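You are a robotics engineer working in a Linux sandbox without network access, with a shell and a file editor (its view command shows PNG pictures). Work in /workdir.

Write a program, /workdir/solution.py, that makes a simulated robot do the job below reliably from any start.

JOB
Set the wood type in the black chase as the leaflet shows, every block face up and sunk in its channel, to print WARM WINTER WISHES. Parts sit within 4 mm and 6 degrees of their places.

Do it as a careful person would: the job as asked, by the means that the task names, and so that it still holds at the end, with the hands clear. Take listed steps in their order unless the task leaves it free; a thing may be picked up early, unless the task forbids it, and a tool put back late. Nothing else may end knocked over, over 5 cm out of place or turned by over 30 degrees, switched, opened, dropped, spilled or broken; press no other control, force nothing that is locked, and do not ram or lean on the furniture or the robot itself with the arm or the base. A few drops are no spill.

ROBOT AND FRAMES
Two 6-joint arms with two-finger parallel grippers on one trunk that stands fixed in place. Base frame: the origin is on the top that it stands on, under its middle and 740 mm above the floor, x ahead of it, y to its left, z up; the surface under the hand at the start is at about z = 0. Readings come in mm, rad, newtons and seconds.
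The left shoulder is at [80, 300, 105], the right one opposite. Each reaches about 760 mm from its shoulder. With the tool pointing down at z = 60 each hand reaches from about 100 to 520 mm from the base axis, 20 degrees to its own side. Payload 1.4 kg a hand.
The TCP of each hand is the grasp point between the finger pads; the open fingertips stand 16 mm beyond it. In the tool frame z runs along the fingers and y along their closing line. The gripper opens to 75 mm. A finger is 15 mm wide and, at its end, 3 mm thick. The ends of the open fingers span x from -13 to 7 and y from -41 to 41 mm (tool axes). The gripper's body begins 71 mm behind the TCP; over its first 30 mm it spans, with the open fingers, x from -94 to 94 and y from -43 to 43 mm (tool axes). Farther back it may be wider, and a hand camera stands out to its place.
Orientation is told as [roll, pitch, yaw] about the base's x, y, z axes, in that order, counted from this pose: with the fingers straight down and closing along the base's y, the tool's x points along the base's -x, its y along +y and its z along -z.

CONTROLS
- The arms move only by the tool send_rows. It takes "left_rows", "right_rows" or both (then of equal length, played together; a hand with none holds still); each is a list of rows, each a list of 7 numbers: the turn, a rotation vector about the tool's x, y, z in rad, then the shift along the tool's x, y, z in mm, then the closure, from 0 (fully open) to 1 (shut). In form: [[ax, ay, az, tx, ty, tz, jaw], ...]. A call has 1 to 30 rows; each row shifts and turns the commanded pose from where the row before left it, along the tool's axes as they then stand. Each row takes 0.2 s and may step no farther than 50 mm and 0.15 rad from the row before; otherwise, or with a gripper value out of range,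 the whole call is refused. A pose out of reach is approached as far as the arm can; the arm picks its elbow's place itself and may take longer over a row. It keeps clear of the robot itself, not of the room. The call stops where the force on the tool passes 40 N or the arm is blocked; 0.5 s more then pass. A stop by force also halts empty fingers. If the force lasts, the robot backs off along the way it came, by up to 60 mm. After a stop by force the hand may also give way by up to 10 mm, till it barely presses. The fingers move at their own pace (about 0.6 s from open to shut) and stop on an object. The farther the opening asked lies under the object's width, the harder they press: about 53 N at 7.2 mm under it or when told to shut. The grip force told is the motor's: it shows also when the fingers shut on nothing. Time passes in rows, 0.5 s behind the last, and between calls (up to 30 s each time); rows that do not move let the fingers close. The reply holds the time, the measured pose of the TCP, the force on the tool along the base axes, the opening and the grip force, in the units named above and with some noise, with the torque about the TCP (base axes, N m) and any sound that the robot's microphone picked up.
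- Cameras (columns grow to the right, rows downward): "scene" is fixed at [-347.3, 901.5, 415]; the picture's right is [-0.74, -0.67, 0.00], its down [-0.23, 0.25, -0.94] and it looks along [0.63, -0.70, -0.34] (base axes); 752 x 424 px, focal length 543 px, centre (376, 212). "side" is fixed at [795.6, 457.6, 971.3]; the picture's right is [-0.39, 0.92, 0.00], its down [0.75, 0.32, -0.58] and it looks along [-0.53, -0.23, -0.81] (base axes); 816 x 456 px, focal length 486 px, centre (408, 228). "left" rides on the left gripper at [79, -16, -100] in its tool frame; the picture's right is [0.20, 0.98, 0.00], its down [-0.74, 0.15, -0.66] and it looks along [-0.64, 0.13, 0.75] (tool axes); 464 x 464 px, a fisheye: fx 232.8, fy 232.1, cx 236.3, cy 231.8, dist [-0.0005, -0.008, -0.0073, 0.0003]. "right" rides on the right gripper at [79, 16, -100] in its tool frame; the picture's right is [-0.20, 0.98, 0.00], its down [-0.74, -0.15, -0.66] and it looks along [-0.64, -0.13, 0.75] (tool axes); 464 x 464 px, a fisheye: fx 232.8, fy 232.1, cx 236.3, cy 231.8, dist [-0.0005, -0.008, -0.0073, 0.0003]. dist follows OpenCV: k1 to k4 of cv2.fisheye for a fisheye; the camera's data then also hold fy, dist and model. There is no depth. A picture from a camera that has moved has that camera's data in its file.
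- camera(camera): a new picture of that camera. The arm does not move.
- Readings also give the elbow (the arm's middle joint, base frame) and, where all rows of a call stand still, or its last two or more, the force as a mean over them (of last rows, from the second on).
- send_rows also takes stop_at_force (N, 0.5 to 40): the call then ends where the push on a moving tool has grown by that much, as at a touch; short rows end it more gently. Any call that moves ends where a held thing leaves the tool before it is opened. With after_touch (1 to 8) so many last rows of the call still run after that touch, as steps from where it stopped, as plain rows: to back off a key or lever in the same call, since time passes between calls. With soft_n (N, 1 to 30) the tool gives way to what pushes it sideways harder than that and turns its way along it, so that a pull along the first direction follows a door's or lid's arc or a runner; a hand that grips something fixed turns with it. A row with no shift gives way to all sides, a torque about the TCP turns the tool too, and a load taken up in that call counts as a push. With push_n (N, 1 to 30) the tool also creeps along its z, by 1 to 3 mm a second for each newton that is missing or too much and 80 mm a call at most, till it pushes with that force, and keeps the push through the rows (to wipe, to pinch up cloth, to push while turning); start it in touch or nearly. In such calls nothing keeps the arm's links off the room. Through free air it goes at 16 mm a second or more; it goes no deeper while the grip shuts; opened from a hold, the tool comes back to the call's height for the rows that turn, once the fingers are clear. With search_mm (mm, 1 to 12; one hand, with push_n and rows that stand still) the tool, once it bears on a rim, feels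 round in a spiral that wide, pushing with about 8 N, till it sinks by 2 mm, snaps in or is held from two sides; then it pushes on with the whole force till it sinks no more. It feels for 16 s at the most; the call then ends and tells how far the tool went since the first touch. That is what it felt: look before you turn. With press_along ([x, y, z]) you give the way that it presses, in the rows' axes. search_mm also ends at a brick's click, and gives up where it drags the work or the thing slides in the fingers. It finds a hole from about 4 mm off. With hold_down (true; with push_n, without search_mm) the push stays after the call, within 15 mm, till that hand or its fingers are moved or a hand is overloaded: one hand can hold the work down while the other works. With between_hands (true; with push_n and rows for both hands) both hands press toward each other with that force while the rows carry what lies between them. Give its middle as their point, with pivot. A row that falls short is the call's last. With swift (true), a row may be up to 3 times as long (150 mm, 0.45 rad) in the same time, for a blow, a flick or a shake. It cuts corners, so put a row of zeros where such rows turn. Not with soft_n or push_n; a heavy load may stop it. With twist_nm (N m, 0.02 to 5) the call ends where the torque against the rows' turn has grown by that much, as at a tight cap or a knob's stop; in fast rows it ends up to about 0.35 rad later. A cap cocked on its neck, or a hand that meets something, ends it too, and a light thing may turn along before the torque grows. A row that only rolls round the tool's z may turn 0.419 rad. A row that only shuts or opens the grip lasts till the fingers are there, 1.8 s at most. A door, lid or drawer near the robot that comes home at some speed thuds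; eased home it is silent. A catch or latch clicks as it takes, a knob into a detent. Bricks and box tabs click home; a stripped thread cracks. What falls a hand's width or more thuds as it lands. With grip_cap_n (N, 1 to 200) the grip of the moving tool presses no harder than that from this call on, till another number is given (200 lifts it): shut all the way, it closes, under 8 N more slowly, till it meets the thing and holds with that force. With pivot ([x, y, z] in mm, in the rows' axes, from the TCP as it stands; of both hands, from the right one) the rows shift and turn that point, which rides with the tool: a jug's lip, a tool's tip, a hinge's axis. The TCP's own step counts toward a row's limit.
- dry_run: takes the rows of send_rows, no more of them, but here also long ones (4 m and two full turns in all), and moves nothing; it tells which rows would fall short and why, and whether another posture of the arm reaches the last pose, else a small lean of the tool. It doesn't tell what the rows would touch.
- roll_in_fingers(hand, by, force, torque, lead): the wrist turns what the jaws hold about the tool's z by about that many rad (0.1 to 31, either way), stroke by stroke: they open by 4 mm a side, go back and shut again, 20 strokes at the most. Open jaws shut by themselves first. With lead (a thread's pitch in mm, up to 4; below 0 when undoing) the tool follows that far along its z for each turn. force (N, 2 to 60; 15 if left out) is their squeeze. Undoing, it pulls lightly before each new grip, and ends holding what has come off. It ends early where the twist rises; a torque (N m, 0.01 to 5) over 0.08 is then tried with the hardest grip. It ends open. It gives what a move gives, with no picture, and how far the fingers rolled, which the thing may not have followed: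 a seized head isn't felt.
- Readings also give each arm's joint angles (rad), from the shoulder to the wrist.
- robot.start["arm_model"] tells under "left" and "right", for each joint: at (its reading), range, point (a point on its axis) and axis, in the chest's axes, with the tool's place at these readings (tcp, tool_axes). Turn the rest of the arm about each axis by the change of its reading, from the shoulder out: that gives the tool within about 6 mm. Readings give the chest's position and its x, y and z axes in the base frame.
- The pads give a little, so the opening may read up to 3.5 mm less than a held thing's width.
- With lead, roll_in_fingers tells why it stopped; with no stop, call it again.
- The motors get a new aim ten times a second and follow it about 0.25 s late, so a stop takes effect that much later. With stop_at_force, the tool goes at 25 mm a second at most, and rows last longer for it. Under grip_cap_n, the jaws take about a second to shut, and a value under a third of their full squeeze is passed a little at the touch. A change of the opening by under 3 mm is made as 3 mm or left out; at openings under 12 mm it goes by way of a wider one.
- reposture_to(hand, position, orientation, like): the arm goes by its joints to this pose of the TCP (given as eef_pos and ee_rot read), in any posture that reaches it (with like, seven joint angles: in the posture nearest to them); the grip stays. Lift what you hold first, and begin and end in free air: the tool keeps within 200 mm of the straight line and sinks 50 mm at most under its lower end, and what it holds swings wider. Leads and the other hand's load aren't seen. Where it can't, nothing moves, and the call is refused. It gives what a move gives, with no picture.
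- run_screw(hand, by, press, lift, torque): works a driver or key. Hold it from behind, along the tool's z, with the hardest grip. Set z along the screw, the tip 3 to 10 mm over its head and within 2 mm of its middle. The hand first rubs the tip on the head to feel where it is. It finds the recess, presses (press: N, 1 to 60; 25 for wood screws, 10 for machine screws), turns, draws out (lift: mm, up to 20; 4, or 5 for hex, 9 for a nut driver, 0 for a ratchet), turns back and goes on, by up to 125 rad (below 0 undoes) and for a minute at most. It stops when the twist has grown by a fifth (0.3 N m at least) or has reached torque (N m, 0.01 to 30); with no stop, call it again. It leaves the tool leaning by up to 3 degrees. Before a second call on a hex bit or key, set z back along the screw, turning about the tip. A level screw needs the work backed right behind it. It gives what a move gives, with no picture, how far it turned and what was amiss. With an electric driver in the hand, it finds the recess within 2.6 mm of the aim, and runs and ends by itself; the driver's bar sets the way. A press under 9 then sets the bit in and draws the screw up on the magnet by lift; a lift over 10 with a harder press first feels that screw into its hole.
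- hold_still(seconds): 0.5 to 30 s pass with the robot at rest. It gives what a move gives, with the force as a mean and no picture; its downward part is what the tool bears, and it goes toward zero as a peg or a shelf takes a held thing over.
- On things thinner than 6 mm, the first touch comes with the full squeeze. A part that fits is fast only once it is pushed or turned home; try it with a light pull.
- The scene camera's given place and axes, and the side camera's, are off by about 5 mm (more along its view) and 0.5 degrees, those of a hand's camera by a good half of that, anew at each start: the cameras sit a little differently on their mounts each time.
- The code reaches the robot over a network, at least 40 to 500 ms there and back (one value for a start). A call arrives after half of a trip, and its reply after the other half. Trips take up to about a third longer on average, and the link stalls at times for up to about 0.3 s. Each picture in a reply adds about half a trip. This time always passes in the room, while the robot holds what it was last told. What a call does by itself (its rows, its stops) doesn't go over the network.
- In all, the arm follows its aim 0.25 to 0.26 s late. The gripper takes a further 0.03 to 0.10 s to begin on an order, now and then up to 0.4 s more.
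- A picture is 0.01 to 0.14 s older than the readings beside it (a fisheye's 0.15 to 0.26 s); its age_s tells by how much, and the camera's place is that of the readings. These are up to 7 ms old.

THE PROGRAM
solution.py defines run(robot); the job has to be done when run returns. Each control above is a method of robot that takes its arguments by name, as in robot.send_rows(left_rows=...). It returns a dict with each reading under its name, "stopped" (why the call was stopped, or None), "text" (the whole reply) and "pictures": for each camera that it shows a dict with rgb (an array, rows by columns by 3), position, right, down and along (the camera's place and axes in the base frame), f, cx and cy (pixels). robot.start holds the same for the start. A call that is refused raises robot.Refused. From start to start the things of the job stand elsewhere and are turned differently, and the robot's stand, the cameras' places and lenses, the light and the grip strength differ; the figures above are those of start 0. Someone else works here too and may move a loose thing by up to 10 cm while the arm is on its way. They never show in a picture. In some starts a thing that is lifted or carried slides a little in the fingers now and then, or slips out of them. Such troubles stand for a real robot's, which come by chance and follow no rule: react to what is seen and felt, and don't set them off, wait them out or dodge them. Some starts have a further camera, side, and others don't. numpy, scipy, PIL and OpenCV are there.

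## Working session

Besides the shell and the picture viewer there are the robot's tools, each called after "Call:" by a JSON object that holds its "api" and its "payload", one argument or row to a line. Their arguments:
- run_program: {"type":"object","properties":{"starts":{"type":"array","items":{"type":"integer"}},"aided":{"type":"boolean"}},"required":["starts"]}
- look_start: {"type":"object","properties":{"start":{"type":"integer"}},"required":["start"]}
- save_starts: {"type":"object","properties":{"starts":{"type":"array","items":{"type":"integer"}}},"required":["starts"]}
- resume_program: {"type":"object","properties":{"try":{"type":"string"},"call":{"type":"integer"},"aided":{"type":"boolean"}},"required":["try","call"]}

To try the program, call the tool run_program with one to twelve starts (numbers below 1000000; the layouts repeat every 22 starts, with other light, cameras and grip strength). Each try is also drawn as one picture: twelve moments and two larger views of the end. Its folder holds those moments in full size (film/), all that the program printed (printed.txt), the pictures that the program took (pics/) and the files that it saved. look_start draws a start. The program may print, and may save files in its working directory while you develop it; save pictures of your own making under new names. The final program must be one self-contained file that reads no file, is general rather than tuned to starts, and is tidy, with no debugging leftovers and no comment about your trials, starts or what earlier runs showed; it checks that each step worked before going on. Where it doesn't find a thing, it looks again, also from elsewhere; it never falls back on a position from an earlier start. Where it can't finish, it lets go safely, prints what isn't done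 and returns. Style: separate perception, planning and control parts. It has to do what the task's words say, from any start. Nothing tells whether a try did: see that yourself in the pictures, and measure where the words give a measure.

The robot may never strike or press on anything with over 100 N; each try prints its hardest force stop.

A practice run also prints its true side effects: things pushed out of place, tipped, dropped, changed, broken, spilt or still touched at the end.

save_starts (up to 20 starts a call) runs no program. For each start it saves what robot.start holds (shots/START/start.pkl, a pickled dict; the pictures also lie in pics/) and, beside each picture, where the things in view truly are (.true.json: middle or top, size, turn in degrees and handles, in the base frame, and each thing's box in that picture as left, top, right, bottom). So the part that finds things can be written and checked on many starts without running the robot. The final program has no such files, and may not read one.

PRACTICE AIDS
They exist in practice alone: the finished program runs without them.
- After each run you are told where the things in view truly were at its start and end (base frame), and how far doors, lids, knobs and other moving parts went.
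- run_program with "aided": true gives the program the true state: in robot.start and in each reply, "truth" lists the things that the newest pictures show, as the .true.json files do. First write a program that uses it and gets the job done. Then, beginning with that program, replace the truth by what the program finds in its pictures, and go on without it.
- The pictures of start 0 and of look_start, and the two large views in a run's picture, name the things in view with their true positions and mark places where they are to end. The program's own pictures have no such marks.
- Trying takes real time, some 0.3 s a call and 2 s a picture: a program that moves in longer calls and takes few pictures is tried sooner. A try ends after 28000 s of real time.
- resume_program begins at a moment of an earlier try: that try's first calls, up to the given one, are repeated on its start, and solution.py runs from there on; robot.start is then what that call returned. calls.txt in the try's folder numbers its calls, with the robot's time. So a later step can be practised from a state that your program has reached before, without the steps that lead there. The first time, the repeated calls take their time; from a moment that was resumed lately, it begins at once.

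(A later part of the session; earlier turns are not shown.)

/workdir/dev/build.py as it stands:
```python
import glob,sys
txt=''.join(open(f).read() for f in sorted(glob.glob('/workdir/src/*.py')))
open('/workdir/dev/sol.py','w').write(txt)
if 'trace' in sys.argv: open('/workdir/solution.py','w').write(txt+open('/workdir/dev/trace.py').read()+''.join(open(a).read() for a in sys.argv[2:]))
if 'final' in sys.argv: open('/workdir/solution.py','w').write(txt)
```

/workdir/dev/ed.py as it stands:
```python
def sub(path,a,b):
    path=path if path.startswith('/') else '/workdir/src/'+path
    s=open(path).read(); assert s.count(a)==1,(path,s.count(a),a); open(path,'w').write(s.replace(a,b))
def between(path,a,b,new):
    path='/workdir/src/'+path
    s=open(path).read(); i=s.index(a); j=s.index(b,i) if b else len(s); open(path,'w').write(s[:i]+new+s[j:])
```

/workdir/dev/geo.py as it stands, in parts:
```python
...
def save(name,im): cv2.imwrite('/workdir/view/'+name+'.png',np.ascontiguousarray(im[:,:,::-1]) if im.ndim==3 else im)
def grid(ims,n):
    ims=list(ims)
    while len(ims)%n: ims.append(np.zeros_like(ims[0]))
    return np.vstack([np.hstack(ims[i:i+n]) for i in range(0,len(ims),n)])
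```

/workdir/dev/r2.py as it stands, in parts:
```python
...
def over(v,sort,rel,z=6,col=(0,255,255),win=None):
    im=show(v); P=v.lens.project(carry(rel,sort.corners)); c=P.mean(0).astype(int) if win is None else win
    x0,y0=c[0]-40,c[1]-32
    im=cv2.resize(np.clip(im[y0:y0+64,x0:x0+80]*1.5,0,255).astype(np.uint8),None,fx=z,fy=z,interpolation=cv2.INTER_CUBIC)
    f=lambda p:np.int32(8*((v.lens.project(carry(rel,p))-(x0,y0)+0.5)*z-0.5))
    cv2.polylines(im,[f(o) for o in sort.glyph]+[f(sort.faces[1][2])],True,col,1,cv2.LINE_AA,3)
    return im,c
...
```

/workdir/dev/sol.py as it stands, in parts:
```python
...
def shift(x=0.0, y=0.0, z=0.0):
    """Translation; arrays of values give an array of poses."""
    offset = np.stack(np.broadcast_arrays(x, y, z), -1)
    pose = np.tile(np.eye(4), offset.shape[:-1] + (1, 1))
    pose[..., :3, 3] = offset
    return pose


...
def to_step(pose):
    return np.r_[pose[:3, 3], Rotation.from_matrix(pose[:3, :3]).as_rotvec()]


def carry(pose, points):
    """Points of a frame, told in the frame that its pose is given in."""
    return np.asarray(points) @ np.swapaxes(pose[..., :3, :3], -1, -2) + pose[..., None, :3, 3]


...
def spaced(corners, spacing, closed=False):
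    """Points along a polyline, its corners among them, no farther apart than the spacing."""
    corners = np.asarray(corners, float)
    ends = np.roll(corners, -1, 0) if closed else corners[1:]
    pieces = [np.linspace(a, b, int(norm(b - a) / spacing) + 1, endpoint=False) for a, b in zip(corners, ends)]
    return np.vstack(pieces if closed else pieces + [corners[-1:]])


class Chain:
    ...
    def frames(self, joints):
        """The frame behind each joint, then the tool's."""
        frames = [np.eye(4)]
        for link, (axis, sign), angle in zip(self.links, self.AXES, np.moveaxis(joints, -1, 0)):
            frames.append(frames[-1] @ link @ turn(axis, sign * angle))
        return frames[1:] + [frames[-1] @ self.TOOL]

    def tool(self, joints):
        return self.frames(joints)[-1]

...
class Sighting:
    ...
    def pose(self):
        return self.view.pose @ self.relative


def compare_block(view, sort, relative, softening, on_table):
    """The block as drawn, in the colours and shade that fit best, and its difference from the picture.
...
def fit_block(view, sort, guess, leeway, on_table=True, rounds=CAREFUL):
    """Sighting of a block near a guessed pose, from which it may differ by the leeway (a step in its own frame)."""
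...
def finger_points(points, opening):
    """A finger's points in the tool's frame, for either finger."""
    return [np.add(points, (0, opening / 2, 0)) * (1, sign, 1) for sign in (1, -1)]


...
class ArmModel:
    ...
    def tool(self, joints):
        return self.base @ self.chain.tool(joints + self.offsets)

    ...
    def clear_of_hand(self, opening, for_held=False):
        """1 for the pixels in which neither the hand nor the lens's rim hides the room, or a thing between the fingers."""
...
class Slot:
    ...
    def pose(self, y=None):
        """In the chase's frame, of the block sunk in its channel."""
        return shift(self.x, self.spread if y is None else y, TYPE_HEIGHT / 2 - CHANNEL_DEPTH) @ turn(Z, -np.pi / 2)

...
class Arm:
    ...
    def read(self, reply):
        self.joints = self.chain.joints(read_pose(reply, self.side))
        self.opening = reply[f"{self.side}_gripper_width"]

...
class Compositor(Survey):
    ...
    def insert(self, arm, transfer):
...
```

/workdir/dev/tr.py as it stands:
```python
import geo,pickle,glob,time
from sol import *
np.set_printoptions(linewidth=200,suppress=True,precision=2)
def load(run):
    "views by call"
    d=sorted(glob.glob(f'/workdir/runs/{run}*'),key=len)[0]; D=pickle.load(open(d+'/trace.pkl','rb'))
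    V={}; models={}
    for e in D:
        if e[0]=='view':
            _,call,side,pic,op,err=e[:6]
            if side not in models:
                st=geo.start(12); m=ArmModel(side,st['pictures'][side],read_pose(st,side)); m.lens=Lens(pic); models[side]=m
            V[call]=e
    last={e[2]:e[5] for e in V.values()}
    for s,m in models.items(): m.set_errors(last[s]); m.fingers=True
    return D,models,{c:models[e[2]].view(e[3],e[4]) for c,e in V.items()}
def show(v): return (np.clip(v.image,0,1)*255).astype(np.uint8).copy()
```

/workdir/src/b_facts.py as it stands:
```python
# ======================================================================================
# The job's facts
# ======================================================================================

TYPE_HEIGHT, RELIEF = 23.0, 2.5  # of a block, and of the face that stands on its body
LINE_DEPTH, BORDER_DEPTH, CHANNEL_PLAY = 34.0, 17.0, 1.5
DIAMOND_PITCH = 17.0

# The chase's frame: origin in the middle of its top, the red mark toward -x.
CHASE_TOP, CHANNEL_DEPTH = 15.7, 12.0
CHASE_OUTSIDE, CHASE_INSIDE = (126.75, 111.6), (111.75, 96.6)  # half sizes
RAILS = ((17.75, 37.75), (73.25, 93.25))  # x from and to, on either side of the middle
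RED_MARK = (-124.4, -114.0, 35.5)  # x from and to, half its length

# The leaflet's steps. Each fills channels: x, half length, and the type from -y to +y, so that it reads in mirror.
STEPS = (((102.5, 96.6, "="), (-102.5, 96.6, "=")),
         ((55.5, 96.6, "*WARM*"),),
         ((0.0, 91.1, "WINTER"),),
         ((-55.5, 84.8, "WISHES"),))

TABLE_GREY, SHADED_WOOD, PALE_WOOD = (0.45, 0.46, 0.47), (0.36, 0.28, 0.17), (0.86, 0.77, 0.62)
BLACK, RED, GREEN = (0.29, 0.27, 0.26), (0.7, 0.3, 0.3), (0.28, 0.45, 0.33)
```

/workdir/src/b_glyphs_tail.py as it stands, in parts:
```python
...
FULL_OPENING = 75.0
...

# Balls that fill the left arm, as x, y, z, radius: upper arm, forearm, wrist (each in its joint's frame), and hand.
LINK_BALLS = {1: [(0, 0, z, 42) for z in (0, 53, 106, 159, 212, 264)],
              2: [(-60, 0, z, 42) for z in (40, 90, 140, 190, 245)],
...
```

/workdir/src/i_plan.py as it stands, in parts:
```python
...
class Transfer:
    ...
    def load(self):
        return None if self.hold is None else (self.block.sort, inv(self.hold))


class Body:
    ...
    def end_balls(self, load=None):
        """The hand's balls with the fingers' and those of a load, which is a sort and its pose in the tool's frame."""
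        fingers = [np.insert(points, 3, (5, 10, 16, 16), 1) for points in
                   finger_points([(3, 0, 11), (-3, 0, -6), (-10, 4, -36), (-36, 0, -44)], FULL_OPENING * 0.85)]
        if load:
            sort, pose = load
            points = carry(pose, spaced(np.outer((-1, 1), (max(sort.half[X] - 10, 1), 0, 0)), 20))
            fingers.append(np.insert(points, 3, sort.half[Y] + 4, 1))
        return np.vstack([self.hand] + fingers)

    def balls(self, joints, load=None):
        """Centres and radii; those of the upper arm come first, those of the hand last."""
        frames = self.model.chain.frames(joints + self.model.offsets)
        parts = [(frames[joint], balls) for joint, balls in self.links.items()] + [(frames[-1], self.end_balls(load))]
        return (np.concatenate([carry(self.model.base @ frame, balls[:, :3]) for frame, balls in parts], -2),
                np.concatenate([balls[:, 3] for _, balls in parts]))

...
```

View /workdir/view/a.png

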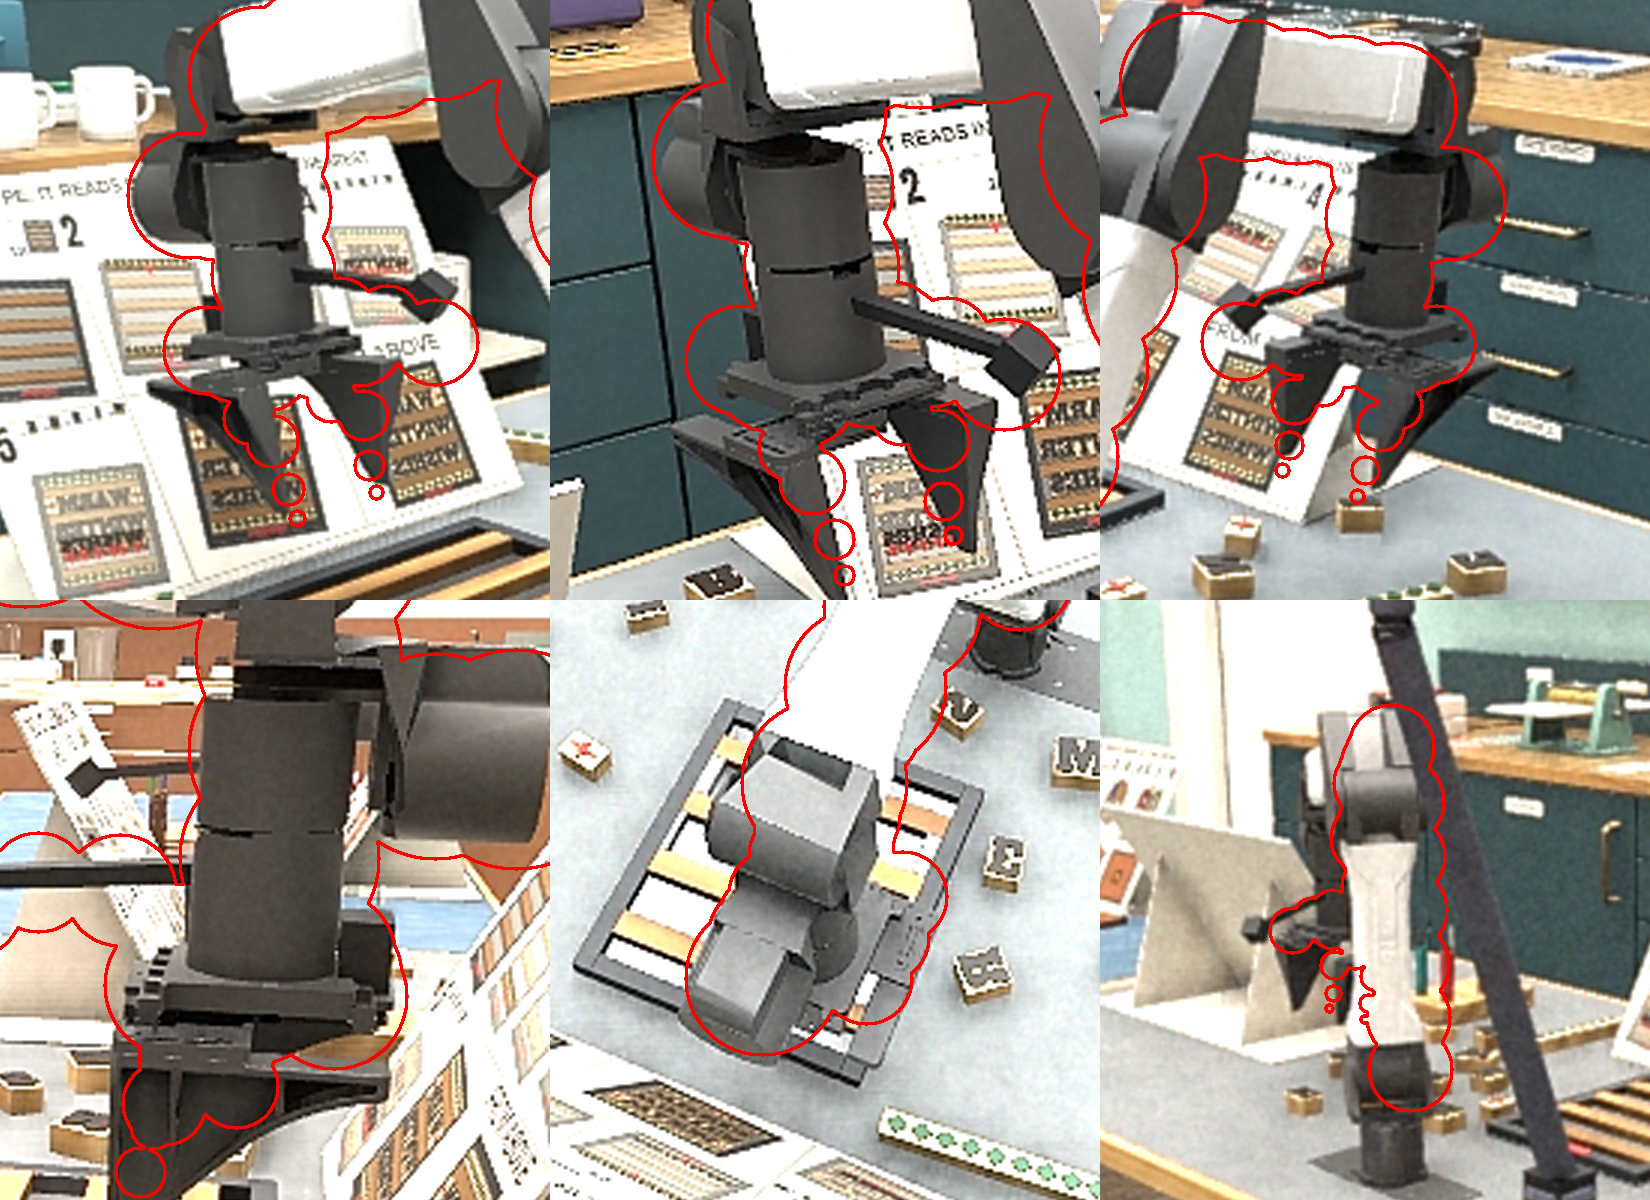

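```bash
cd /workdir/dev; python3 - <<'E'
from ed import *
f='b_glyphs_tail.py' if 'LINK_BALLS' in open('../src/b_glyphs_tail.py').read() else 'b_facts.py'
between(f,'# Balls that fill the left arm',None,'''# Balls that fill the left arm, as x, y, z, radius: upper arm, forearm, wrist (each in its joint's frame), hand, finger.
LINK_BALLS = {1: [(0, 0, z, 42) for z in (0, 53, 106, 159, 212, 264)],
              2: [(-60, 0, z, 42) for z in (40, 90, 140, 190)] + [(-60, 0, 245, 47)],
              4: [(0, 0, -35, 38), (0, 0, 0, 36), (0, 0, 40, 36), (-52, 0, 0, 38), (-80, 0, 0, 40)]}
HAND_BALLS = ([(x, y, -82, 21) for x in (-76, -44, -12) for y in (-27, 0, 27)]
              + [(87, -17, -109, 22), (52, -10, -118, 16), (15, -4, -127, 18)])
FINGER_BALLS = [(3, 0, 11, 5), (-2, 1, -6, 10), (-4, 5, -27, 13), (-24, 2, -26, 10), (-4, 12, -52, 17), (-32, 8, -50, 16),
                (-58, 5, -55, 13), (-82, 3, -59, 11)]
''')
sub('i_plan.py','''        fingers = [np.insert(points, 3, (5, 10, 16, 16), 1) for points in
                   finger_points([(3, 0, 11), (-3, 0, -6), (-10, 4, -36), (-36, 0, -44)], FULL_OPENING * 0.85)]
''','''        finger = np.array(FINGER_BALLS, float)
        fingers = [np.c_[points, finger[:, 3]] for points in finger_points(finger[:, :3], FULL_OPENING * 0.9)]
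''')
E
python3 build.py; cat s2.py | head -20; cat > s7.py <<'E'
from s2 import *
from scipy.optimize import minimize
ok,bd=pickle.load(open('dry_sets.pkl','rb'))
print(len(ok),len(bd),set(j for _,_,j in ok))
def prep(L):
    C=[]
    for s,q,j in L:
        c,r=B[s].balls(q); 
        T=Ms[s].tool(q); n=len(FINGER_BALLS); d=(75*(1-j)-67.5)/2
        c[-2*n:-n]+=T[:3,1]*d; c[-n:]-=T[:3,1]*d
        C.append(c*(1,Ms[s].chain.side,1)); 
    return np.array(C)[:,6:],r[6:],np.array(C)[:,:6]
Co,r,Uo=prep(ok); Cb,_,Ub=prep(bd)
O=np.array([(0,0,z) for z in (0,50,100,150)]+[(60,300,z) for z in (0,50,100,150)]+[(60,-300,z) for z in (0,50,100,150)])
def dist(C,U):
    D=norm(C[:,:,None]-O,axis=-1); D[:,:5,4:8]=999
    return np.concatenate([D,np.where(np.arange(C.shape[1])[:,None]>=10,norm(C[:,:,None]-U[:,None,:4],axis=-1),999)],-1)
Do,Db=dist(Co,Uo),dist(Cb,Ub); keep=(Do-r[:,None]).min((1,2))<130; Do=Do[keep]; print(len(Do),len(Db))
G=np.r_[[0]*5,1,1,1,2,2,[3]*9,4,4,4,[5,5,6,6,6,6,7,7]*2]
def gaps(D,p,free,full=False):
    R=np.r_[p[:8],p[4:8],p[8:12]]; rr=r+(p[12:][G] if free else 0)
    g=D-rr[:,None]-R
    return g if full else g.min((1,2))
def loss(p,free):
    return (np.logaddexp(0,-gaps(Do,p,free)/3).sum()*0.5+np.logaddexp(0,(gaps(Db,p,free)+2)/3).sum())+(0.002*(p[12:]**2).sum() if free else 0)
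if __name__=='__main__':
 for free in (False,True):
    p=np.r_[50,45,30,10,60,60,55,30,45,40,35,30,np.zeros(8 if free else 0)]
    for _ in range(2): p=minimize(loss,p,args=(free,),method='L-BFGS-B',options=dict(eps=0.3,maxiter=60)).x
    print(p.round(),loss(p,free)); g=gaps(Db,p,free); print('bad',np.sort(g)[::-1][:25].round()); g2=gaps(Do,p,free); print('ok',np.sort(g2)[:200:8].round())
    for i in np.argsort(-g)[:10]: print('  bad',round(g[i]),np.unravel_index(gaps(Db[i:i+1],p,free,True)[0].argmin(),Db.shape[1:]),bd[i][0],bd[i][1].round(2),Ms[bd[i][0]].tool(bd[i][1])[:3,3].round())
    print(Counter(tuple(map(int,np.unravel_index(gaps(Do[i:i+1],p,free,True)[0].argmin(),Db.shape[1:]))) for i in np.argsort(g2)[:60]))
E
time python3 s7.py
```

```text
from tr import *
import re
J,out=pickle.load(open('/workdir/runs/013_start22/dry.pkl','rb'))
st=geo.start(0); Ms={s:ArmModel(s,st['pictures'][s],read_pose(st,s)) for s in OTHER}; B={s:Body(m) for s,m in Ms.items()}
mast=[box_between(np.eye(4),*sp) for sp in MAST]
def parts(s,q):
    b=B[s]; c,r=b.balls(q); up=len(b.links[1]); h=sum(map(len,b.links.values())); o=B[OTHER[s]]; oc,orr=o.balls(J[OTHER[s]])
    G={'mast':np.min([box_distance(c,*x)-r for x in mast],0),
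       'own':np.where(np.arange(len(r))>=h-3,(norm(c[:,None]-b.foot[:,:3],axis=-1)-r[:,None]-b.foot[:,3]).min(1),999),
       'upper':np.where(np.arange(len(r))>=h,(norm(c[:,None]-c[:up],axis=-1)-r[:,None]-r[:up]).min(1),999),
       'ofoot':(norm(c[:,None]-o.foot[:,:3],axis=-1)-r[:,None]-o.foot[:,3]).min(1),
       'other':(norm(c[:,None]-oc,axis=-1)-r[:,None]-orr).min(1)}
    k=min(G,key=lambda k:G[k].min()); return k,G[k].argmin(),G[k].min()
if __name__=='__main__':
  bad={};good={}
  for s,p,j,t in out:
    m=re.search(r'\(row (\d+): the arm would meet the (\w+)',t)
    if m:
        k=int(m[1]); a=parts(s,p[k-1]); b=parts(s,p[k]); bad.setdefault((m[2],b[0]),[]).append((round(b[2]),round(a[2]),int(b[1])))
    else:
15740 178 {0.3, 0.6, 0.0}
6287 178
[50. 50. 26.  8. 60. 87. 51. 24. 52. 33. 28. 30.] 590.7217819151151
bad [34. 30. 29. 29. 28. 27. 27. 26. 25. 25. 25. 22. 20. 20. 19. 18. 17. 17. 16. 15. 14. 13. 13. 13. 13.]
ok [-21. -14. -12.  -9.  -9.  -8.  -7.  -6.  -5.  -5.  -5.  -4.  -3.  -2.  -2.  -2.  -1.  -1.  -1.  -0.   0.   0.   1.   1.   1.]
  bad 34 (np.int64(26), np.int64(9)) right [1.33 0.91 0.96 1.43 0.45 1.16] [ 58. 144.  52.]
  bad 30 (np.int64(26), np.int64(5)) right [-1.   -0.41  2.52  1.05 -0.14 -1.38] [  80. -455.   40.]
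  bad 29 (np.int64(31), np.int64(5)) right [-1.73 -0.21  2.34  1.19 -0.03  1.24] [  73. -451.   49.]
  bad 29 (np.int64(10), np.int64(12)) left [ 1.22 -0.34  2.48  1.14  0.17  1.63] [ 41. 458.  45.]
  bad 28 (np.int64(26), np.int64(12)) right [-1.32 -0.54  2.45  1.1  -0.11 -0.8 ] [  46. -444.   69.]
  bad 27 (np.int64(34), np.int64(9)) left [-1.46  0.68  1.28  1.18 -0.   -1.53] [  65. -136.   32.]
  bad 27 (np.int64(12), np.int64(9)) right [ 1.48  0.71  1.35  0.89 -0.46 -1.96] [215. 178.  45.]
  bad 26 (np.int64(23), np.int64(9)) left [-1.68  0.57  1.36  1.02  0.07  1.19] [  63. -144.   60.]
  bad 25 (np.int64(34), np.int64(9)) right [ 1.65  0.7   1.21  1.24  0.   -1.56] [ 69. 141.  44.]
  bad 25 (np.int64(9), np.int64(10)) left [-1.51  0.71  1.31  1.09  0.31  1.57] [ 178. -139.   32.]
Counter({(19, 2): 12, (19, 12): 8, (22, 5): 7, (9, 3): 4, (22, 1): 3, (22, 9): 3, (9, 9): 3, (9, 2): 2, (30, 5): 2, (35, 12): 2, (12, 1): 2, (19, 3): 2, (30, 1): 2, (26, 12): 2, (29, 2): 2, (27, 12): 1, (24, 12): 1, (34, 5): 1, (34, 12): 1})
[ 50.  41.  16.  10.  60.  63.  65.  34.  47.  40.  29.  30.  -0.  -0. -17.  13.  -4. -11.  10.  10.] 534.8775657158127
bad [35. 35. 33. 30. 29. 28. 26. 26. 25. 23. 22. 21. 21. 18. 18. 17. 17. 15. 15. 15. 15. 14. 14. 13. 12.]
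ok [-20. -14. -12.  -9.  -7.  -7.  -6.  -6.  -5.  -4.  -4.  -4.  -3.  -2.  -2.  -2.  -1.  -1.  -0.   0.   0.   1.   1.   2.   2.]
  bad 35 (np.int64(34), np.int64(10)) left [-1.46  0.68  1.28  1.18 -0.   -1.53] [  65. -136.   32.]
  bad 35 (np.int64(16), np.int64(10)) right [1.33 0.91 0.96 1.43 0.45 1.16] [ 58. 144.  52.]
  bad 33 (np.int64(12), np.int64(10)) right [ 1.48  0.71  1.35  0.89 -0.46 -1.96] [215. 178.  45.]
  bad 30 (np.int64(34), np.int64(12)) right [-1.73 -0.21  2.34  1.19 -0.03  1.24] [  73. -451.   49.]
  bad 29 (np.int64(34), np.int64(10)) right [ 1.65  0.7   1.21  1.24  0.   -1.56] [ 69. 141.  44.]
  bad 28 (np.int64(9), np.int64(10)) left [-1.51  0.71  1.31  1.09  0.31  1.57] [ 178. -139.   32.]
  bad 26 (np.int64(35), np.int64(10)) right [ 1.57  0.63  1.24  1.09  0.03 -1.59] [ 99. 172.  65.]
  bad 26 (np.int64(27), np.int64(10)) left [-1.68  0.57  1.36  1.02  0.07  1.19] [  63. -144.   60.]
  bad 25 (np.int64(13), np.int64(12)) right [-1.   -0.41  2.52  1.05 -0.14 -1.38] [  80. -455.   40.]
  bad 23 (np.int64(24), np.int64(1)) right [ 1.27 -0.22  2.39  0.84  0.2   1.24] [ 52. -72.  47.]
Counter({(34, 6): 7, (34, 12): 6, (12, 3): 4, (10, 3): 4, (35, 12): 3, (24, 12): 3, (26, 12): 3, (11, 3): 3, (17, 6): 2, (26, 6): 2, (12, 1): 2, (27, 12): 2, (29, 3): 2, (24, 10): 2, (29, 2): 2, (18, 2): 2, (18, 12): 2, (12, 10): 1, (19, 6): 1, (11, 10): 1, (10, 1): 1, (19, 13): 1, (25, 12): 1, (19, 3): 1, (37, 1): 1, (12, 2): 1})
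real	0m52.478s
user	0m43.205s
sys	0m14.644s
```

```bash
cd /workdir/dev; cat > s8.py <<'E'
from s7 import *
def prep2(L):
    c,r_,U=prep(L); return c,U
def sd_box(P,c,h):
    q=np.abs(P-c)-h; return norm(np.maximum(q,0),axis=-1)+np.minimum(q.max(-1),0)
def sd_cap(P,a,b):
    t=np.clip(((P-a)*(b-a)).sum(-1)/((b-a)**2).sum(-1),0,1); return norm(P-a-t[...,None]*(b-a),axis=-1)
Ck=Co[keep]; Uk=Uo[keep]
def G2(C,U,p,full=False):
    rr=r+p[13:][G]
    g=[]
    g.append(sd_cap(C,np.array([0,0,0.]),np.array([0,0,p[0]]))-p[1])
    for k,y in enumerate((300,-300)):
        a=sd_box(C,np.array([60,y,0.]),p[2:5])-p[5]; b=sd_cap(C,np.array([60,y,0.]),np.array([60,y,p[6]]))-p[7]
        if k==0: a[:,:5]=999; b[:,:5]=999
        g+=[a,b]
    u=sd_cap(C,U[:,None,0],U[:,None,5])-p[8]; u[:,:10]=999; g.append(u)
    u=norm(C-U[:,None,0],axis=-1)-p[9]; u[:,:10]=999; g.append(u)
    g=np.stack(g,-1)-rr[:,None]
    return g if full else g.min((1,2))
p=np.r_[40,50,20,80,10,30,80,55,35,50,0,0,0,np.zeros(8)].astype(float)
sel=np.argsort(G2(Ck,Uk,p))[:2500]; Ck=Ck[sel];Uk=Uk[sel]
def loss2(p): return np.logaddexp(0,-G2(Ck,Uk,p)/2).sum()*0.5+np.logaddexp(0,(G2(Cb,Ub,p)+2)/2).sum()+0.002*(p[13:]**2).sum()
for _ in range(2): p=minimize(loss2,p,method='L-BFGS-B',options=dict(eps=0.3,maxiter=40)).x
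print(p.round(),loss2(p)); g=G2(Cb,Ub,p); print('bad',np.sort(g)[::-1][:25].round()); g2=G2(Ck,Uk,p); print('ok',np.sort(g2)[:200:8].round())
for i in np.argsort(-g)[:10]: print('  bad',round(g[i]),tuple(map(int,np.unravel_index(G2(Cb[i:i+1],Ub[i:i+1],p,True)[0].argmin(),(len(r),7)))),bd[i][0],bd[i][1].round(2),Ms[bd[i][0]].tool(bd[i][1])[:3,3].round())
print(Counter(tuple(map(int,np.unravel_index(G2(Ck[i:i+1],Uk[i:i+1],p,True)[0].argmin(),(len(r),7)))) for i in np.argsort(g2)[:60]))
print(Counter(int(G2(Cb[i:i+1],Ub[i:i+1],p,True)[0].min(0).argmin()) for i in range(len(Cb))))
E
time python3 s8.py
```

```text
15740 178 {0.3, 0.6, 0.0}
6287 178
[167.  21.  41. 119.  60.  -3.  79.  52.  50.  46.   0.   0.   0.  -0. -16. -29.   7. -16.  -2.   3.   1.] 578.0540088977589
bad [43. 30. 19. 14. 13. 13. 13. 13. 12. 12. 12. 11. 11. 10.  8.  8.  8.  8.  8.  8.  8.  8.  7.  7.  7.]
ok [-24. -15. -11.  -9.  -9.  -8.  -7.  -6.  -5.  -4.  -4.  -3.  -3.  -2.  -2.  -1.  -1.  -1.  -0.   0.   1.   1.   1.   1.   1.]
  bad 43 (26, 0) right [ 1.27 -0.22  2.39  0.84  0.2   1.24] [ 52. -72.  47.]
  bad 30 (10, 0) left [-1.61  0.58  1.62  1.08  0.45  1.18] [155. -57.  29.]
  bad 19 (13, 0) left [-1.44  0.43  1.76  1.41 -0.05 -0.09] [76. 82. 55.]
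  bad 14 (16, 0) right [ 1.53  0.43  1.68  1.17 -0.17  0.02] [99. -6. 41.]
  bad 13 (27, 0) right [ 1.61  0.61  1.53  1.33 -0.35 -0.33] [117.   0.  38.]
  bad 13 (10, 0) right [ 1.53  0.29  1.92  1.15 -0.24 -0.22] [117. -67.  42.]
  bad 13 (10, 0) left [-1.43  0.36  1.78  1.16 -0.08  0.98] [122.  17.  36.]
  bad 13 (10, 0) left [-1.61  0.36  1.86  0.8   0.29  1.19] [134. -60.  32.]
  bad 12 (13, 0) right [ 1.52  0.44  1.72  1.48 -0.15  0.13] [ 90. -86.  68.]
  bad 12 (18, 0) right [1.44 0.27 1.89 1.17 0.05 1.72] [48. -4. 38.]
Counter({(10, 0): 14, (12, 0): 10, (30, 1): 6, (11, 0): 5, (18, 0): 3, (19, 5): 3, (17, 5): 3, (22, 1): 3, (35, 5): 2, (34, 5): 2, (26, 5): 2, (24, 3): 2, (19, 0): 2, (27, 5): 1, (24, 5): 1, (28, 0): 1})
Counter({0: 84, 5: 60, 1: 18, 3: 16})
real	2m24.272s
user	2m30.150s
sys	0m0.600s
```

```bash
cd /workdir/dev; cat > s9.py <<'E'
from s2 import *
from scipy.optimize import minimize
ok,bd=pickle.load(open('dry_sets.pkl','rb'))
def edges(lo,hi,sp=25):
    c=np.array(list(product(*zip(lo,hi))),float); return np.vstack([spaced(c[[i,j]],sp) for i in range(8) for j in range(i) if bin(i^j).count('1')==1])
fb=np.unique(edges((-90,0,-66),(8,25,16),34).round(1),axis=0)
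hb=np.array(HAND_BALLS,float); lb=np.array(LINK_BALLS[4],float); fg=np.array(FINGER_BALLS,float)
def prep(L):
    C=[];U=[]
    for s,q,j in L:
        F=Ms[s].chain.frames(q); sd=Ms[s].chain.side; o=75*(1-j)
        c=np.vstack([carry(F[4],lb[:,:3]),carry(F[-1],hb[:,:3]*(1,sd,1)),carry(F[-1],np.vstack(finger_points(fg[:,:3],o))),carry(F[-1],np.vstack(finger_points(fb,o)))])
        C.append(c*(1,sd,1)); U.append(carry(F[1],[(0,0,0),(0,0,264)])*(1,sd,1))
    return np.float32(C),np.float32(U)
r=np.r_[lb[:,3],hb[:,3],fg[:,3],fg[:,3],np.zeros(2*len(fb))]
low=np.tile((fb[:,0]<-30)&(fb[:,2]>-30),2)
G=np.r_[0,0,0,1,1,[2]*9,3,3,3,[4]*16,np.where(low,6,5)]
Co,Uo=prep(ok); Cb,Ub=prep(bd)
def sd_box(P,c,h):
    q=np.abs(P-np.float32(c))-np.float32(h); return norm(np.maximum(q,0),axis=-1)+np.minimum(q.max(-1),0)
def sd_cap(P,a,b):
    a=np.float32(a);b=np.float32(b)
    t=np.clip(((P-a)*(b-a)).sum(-1)/((b-a)**2).sum(-1),0,1); return norm(P-a-t[...,None]*(b-a),axis=-1)
def G2(C,U,p,full=False):
    rr=r+p[14:][G]
    g=[sd_box(C,(0,0,0),p[[0,0,1]])-p[2], sd_cap(C,(0,0,0),(p[3],0,p[4]))-p[5]]
    for y in (300,-300):
        g+=[np.minimum(sd_box(C,(60,y,0),p[6:9])-p[9],sd_cap(C,(60,y,0),(60,y,p[10]))-p[11])]
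    u=sd_cap(C,U[:,None,0],U[:,None,1])-p[12]; u[:,:5]=999; g.append(u)
    g=np.stack(g,-1)-rr[:,None]
    return g if full else g.min((1,2))
p=np.r_[30,30,15,0,120,20,30,95,40,10,80,45,40,0,np.zeros(5),-5,-20].astype(float)
sel=np.argsort(G2(Co,Uo,p))[:1300]; Ck=Co[sel];Uk=Uo[sel]
def loss2(p): return np.logaddexp(0,-G2(Ck,Uk,p)/2).sum()*0.5+np.logaddexp(0,(G2(Cb,Ub,p)+2)/2).sum()+0.002*(p[14:]**2).sum()
for _ in range(2): p=minimize(loss2,p,method='L-BFGS-B',options=dict(eps=0.3,maxiter=30)).x
print(p.round(),loss2(p)); g=G2(Cb,Ub,p); print('bad',np.sort(g)[::-1][:25].round()); g2=G2(Co,Uo,p); print('ok',np.sort(g2)[:200:8].round())
w=lambda C,U,i:(lambda k:(int(G[k[0]]),int(k[1])))(np.unravel_index(G2(C[i:i+1],U[i:i+1],p,True)[0].argmin(),(len(r),5)))
for i in np.argsort(-g)[:8]: print('  bad',round(g[i]),w(Cb,Ub,i),bd[i][0],bd[i][1].round(2),Ms[bd[i][0]].tool(bd[i][1])[:3,3].round())
print(Counter(w(Co,Uo,i) for i in np.argsort(g2)[:60])); print(Counter(w(Cb,Ub,i) for i in range(len(Cb))))
E
time python3 s9.py
```

```text
[ 31.  40.  10. -31. 170.  28.  20.  87.  47.  14.  81.  48.  44.   0.  -0. -12.  15.  -9.   4.  -1. -20.] 454.305735743764
bad [20. 17. 15. 13. 13. 11. 11. 11. 11. 10. 10.  9.  9.  8.  8.  8.  7.  7.  7.  7.  6.  6.  6.  6.  6.]
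ok [-17. -10.  -8.  -7.  -6.  -5.  -5.  -4.  -4.  -3.  -3.  -2.  -2.  -2.  -1.  -1.  -1.  -0.   0.   0.   1.   1.   1.   1.   2.]
  bad 20 (5, 0) left [-1.44  0.43  1.76  1.41 -0.05 -0.09] [76. 82. 55.]
  bad 17 (2, 1) right [ 1.53  0.43  1.68  1.17 -0.17  0.02] [99. -6. 41.]
  bad 15 (5, 3) right [1.33 0.91 0.96 1.43 0.45 1.16] [ 58. 144.  52.]
  bad 13 (5, 0) right [ 1.52  0.44  1.72  1.48 -0.15  0.13] [ 90. -86.  68.]
  bad 13 (5, 3) left [-1.46  0.68  1.28  1.18 -0.   -1.53] [  65. -136.   32.]
  bad 11 (4, 4) left [-0.07 -0.6   2.39  1.29  0.11 -0.89] [169. 276.  83.]
  bad 11 (5, 2) left [ 1.22 -0.34  2.48  1.14  0.17  1.63] [ 41. 458.  45.]
  bad 11 (5, 2) right [-1.   -0.41  2.52  1.05 -0.14 -1.38] [  80. -455.   40.]
Counter({(2, 1): 13, (5, 2): 9, (5, 0): 6, (3, 4): 6, (2, 4): 6, (4, 2): 6, (6, 3): 5, (5, 4): 3, (2, 0): 2, (4, 4): 2, (5, 3): 1, (4, 0): 1})
Counter({(2, 1): 36, (3, 4): 24, (5, 2): 18, (3, 1): 15, (4, 4): 14, (5, 0): 13, (5, 3): 11, (2, 4): 9, (5, 4): 7, (4, 2): 6, (5, 1): 5, (2, 0): 3, (4, 1): 3, (6, 0): 3, (1, 1): 3, (4, 0): 3, (2, 3): 2, (4, 3): 2, (6, 3): 1})
real	3m22.178s
user	3m25.897s
sys	0m0.548s
```

```bash
cd /workdir/dev; cat > t6.py <<'E'
from r2 import *
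D,M,V=load('011_start23'); s=SORTS['I']; ims=[]
for c in (281,290,292,294):
    e=[e for e in D if e[0]=='block' and e[1]==c and e[2]=='I'][0]; v=V[c]
    if c==281: v=replace(v,clear=M[v.side].clear_of_hand(33,True))
    f=fit_block(v,s,v.pose@e[6],IN_HAND if c==281 else IN_CHASE,False)
    print(c,f.misfit,f.share,to_step(inv(e[6])@f.relative),np.sqrt(np.diag(f.covariance)))
    a,w=over(v,s,e[6],5); b,_=over(v,s,f.relative,5,win=w); o,_=over(v,s,shift(500)@f.relative,5,win=w)
    cc=compare_block(v,s,f.relative,0,False)
    d=np.hstack([cc[0]*.5,0.5+cc[1]*(cc[2]>0)[...,None]]); d=(np.clip(d,0,1)*255).astype(np.uint8); d=cv2.resize(d,a.shape[1::-1])
    ims+=[o,a,b,d]
geo.save('a',geo.grid(ims,4))
E
python3 t6.py
```

```text
281 0.1888224990734141 0.9592233009708738 [ 1.7   0.34 -0.4  -0.   -0.17 -0.  ] [0.45 0.34 0.67 0.03 0.02 0.01]
290 0.19270080935776776 0.9529780564263323 [ 2.62 -0.93  0.55 -0.04 -0.29 -0.01] [0.55 0.47 0.94 0.04 0.03 0.01]
292 0.2844134972981577 0.9671302149178256 [-0.61 -3.    7.35 -0.16  0.05  0.01] [0.07 0.51 0.91 0.02 0.01 0.01]
294 0.8890448270266077 0.9717741935483871 [ 0.23 -0.03 -3.31 -0.01  0.13  0.  ] [0.34 0.43 0.72 0.05 0.03 0.01]Traceback (most recent call last):
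  File "/workdir/dev/t6.py", line 8, in <module>
    a,w=over(v,s,e[6],5); b,_=over(v,s,f.relative,5,win=w); o,_=over(v,s,shift(500)@f.relative,5,win=w)
        ~~~~^^^^^^^^^^^^
  File "/workdir/dev/r2.py", line 5, in over
    im=cv2.resize(np.clip(im[y0:y0+64,x0:x0+80]*1.5,0,255).astype(np.uint8),None,fx=z,fy=z,interpolation=cv2.INTER_CUBIC)
cv2.error: OpenCV(4.12.0) /io/opencv/modules/imgproc/src/resize.cpp:4208: error: (-215:Assertion failed) !ssize.empty() in function 'resize'
```

```bash
cd /workdir/dev; sed -i 's/im=show(v); P=/im=np.pad(show(v),((60,60),(60,60),(0,0))); P=/; s/im\[y0:y0+64,x0:x0+80\]/im[y0+60:y0+124,x0+60:x0+140]/' r2.py; python3 t6.py >/dev/null
```

```text
(no output)
```

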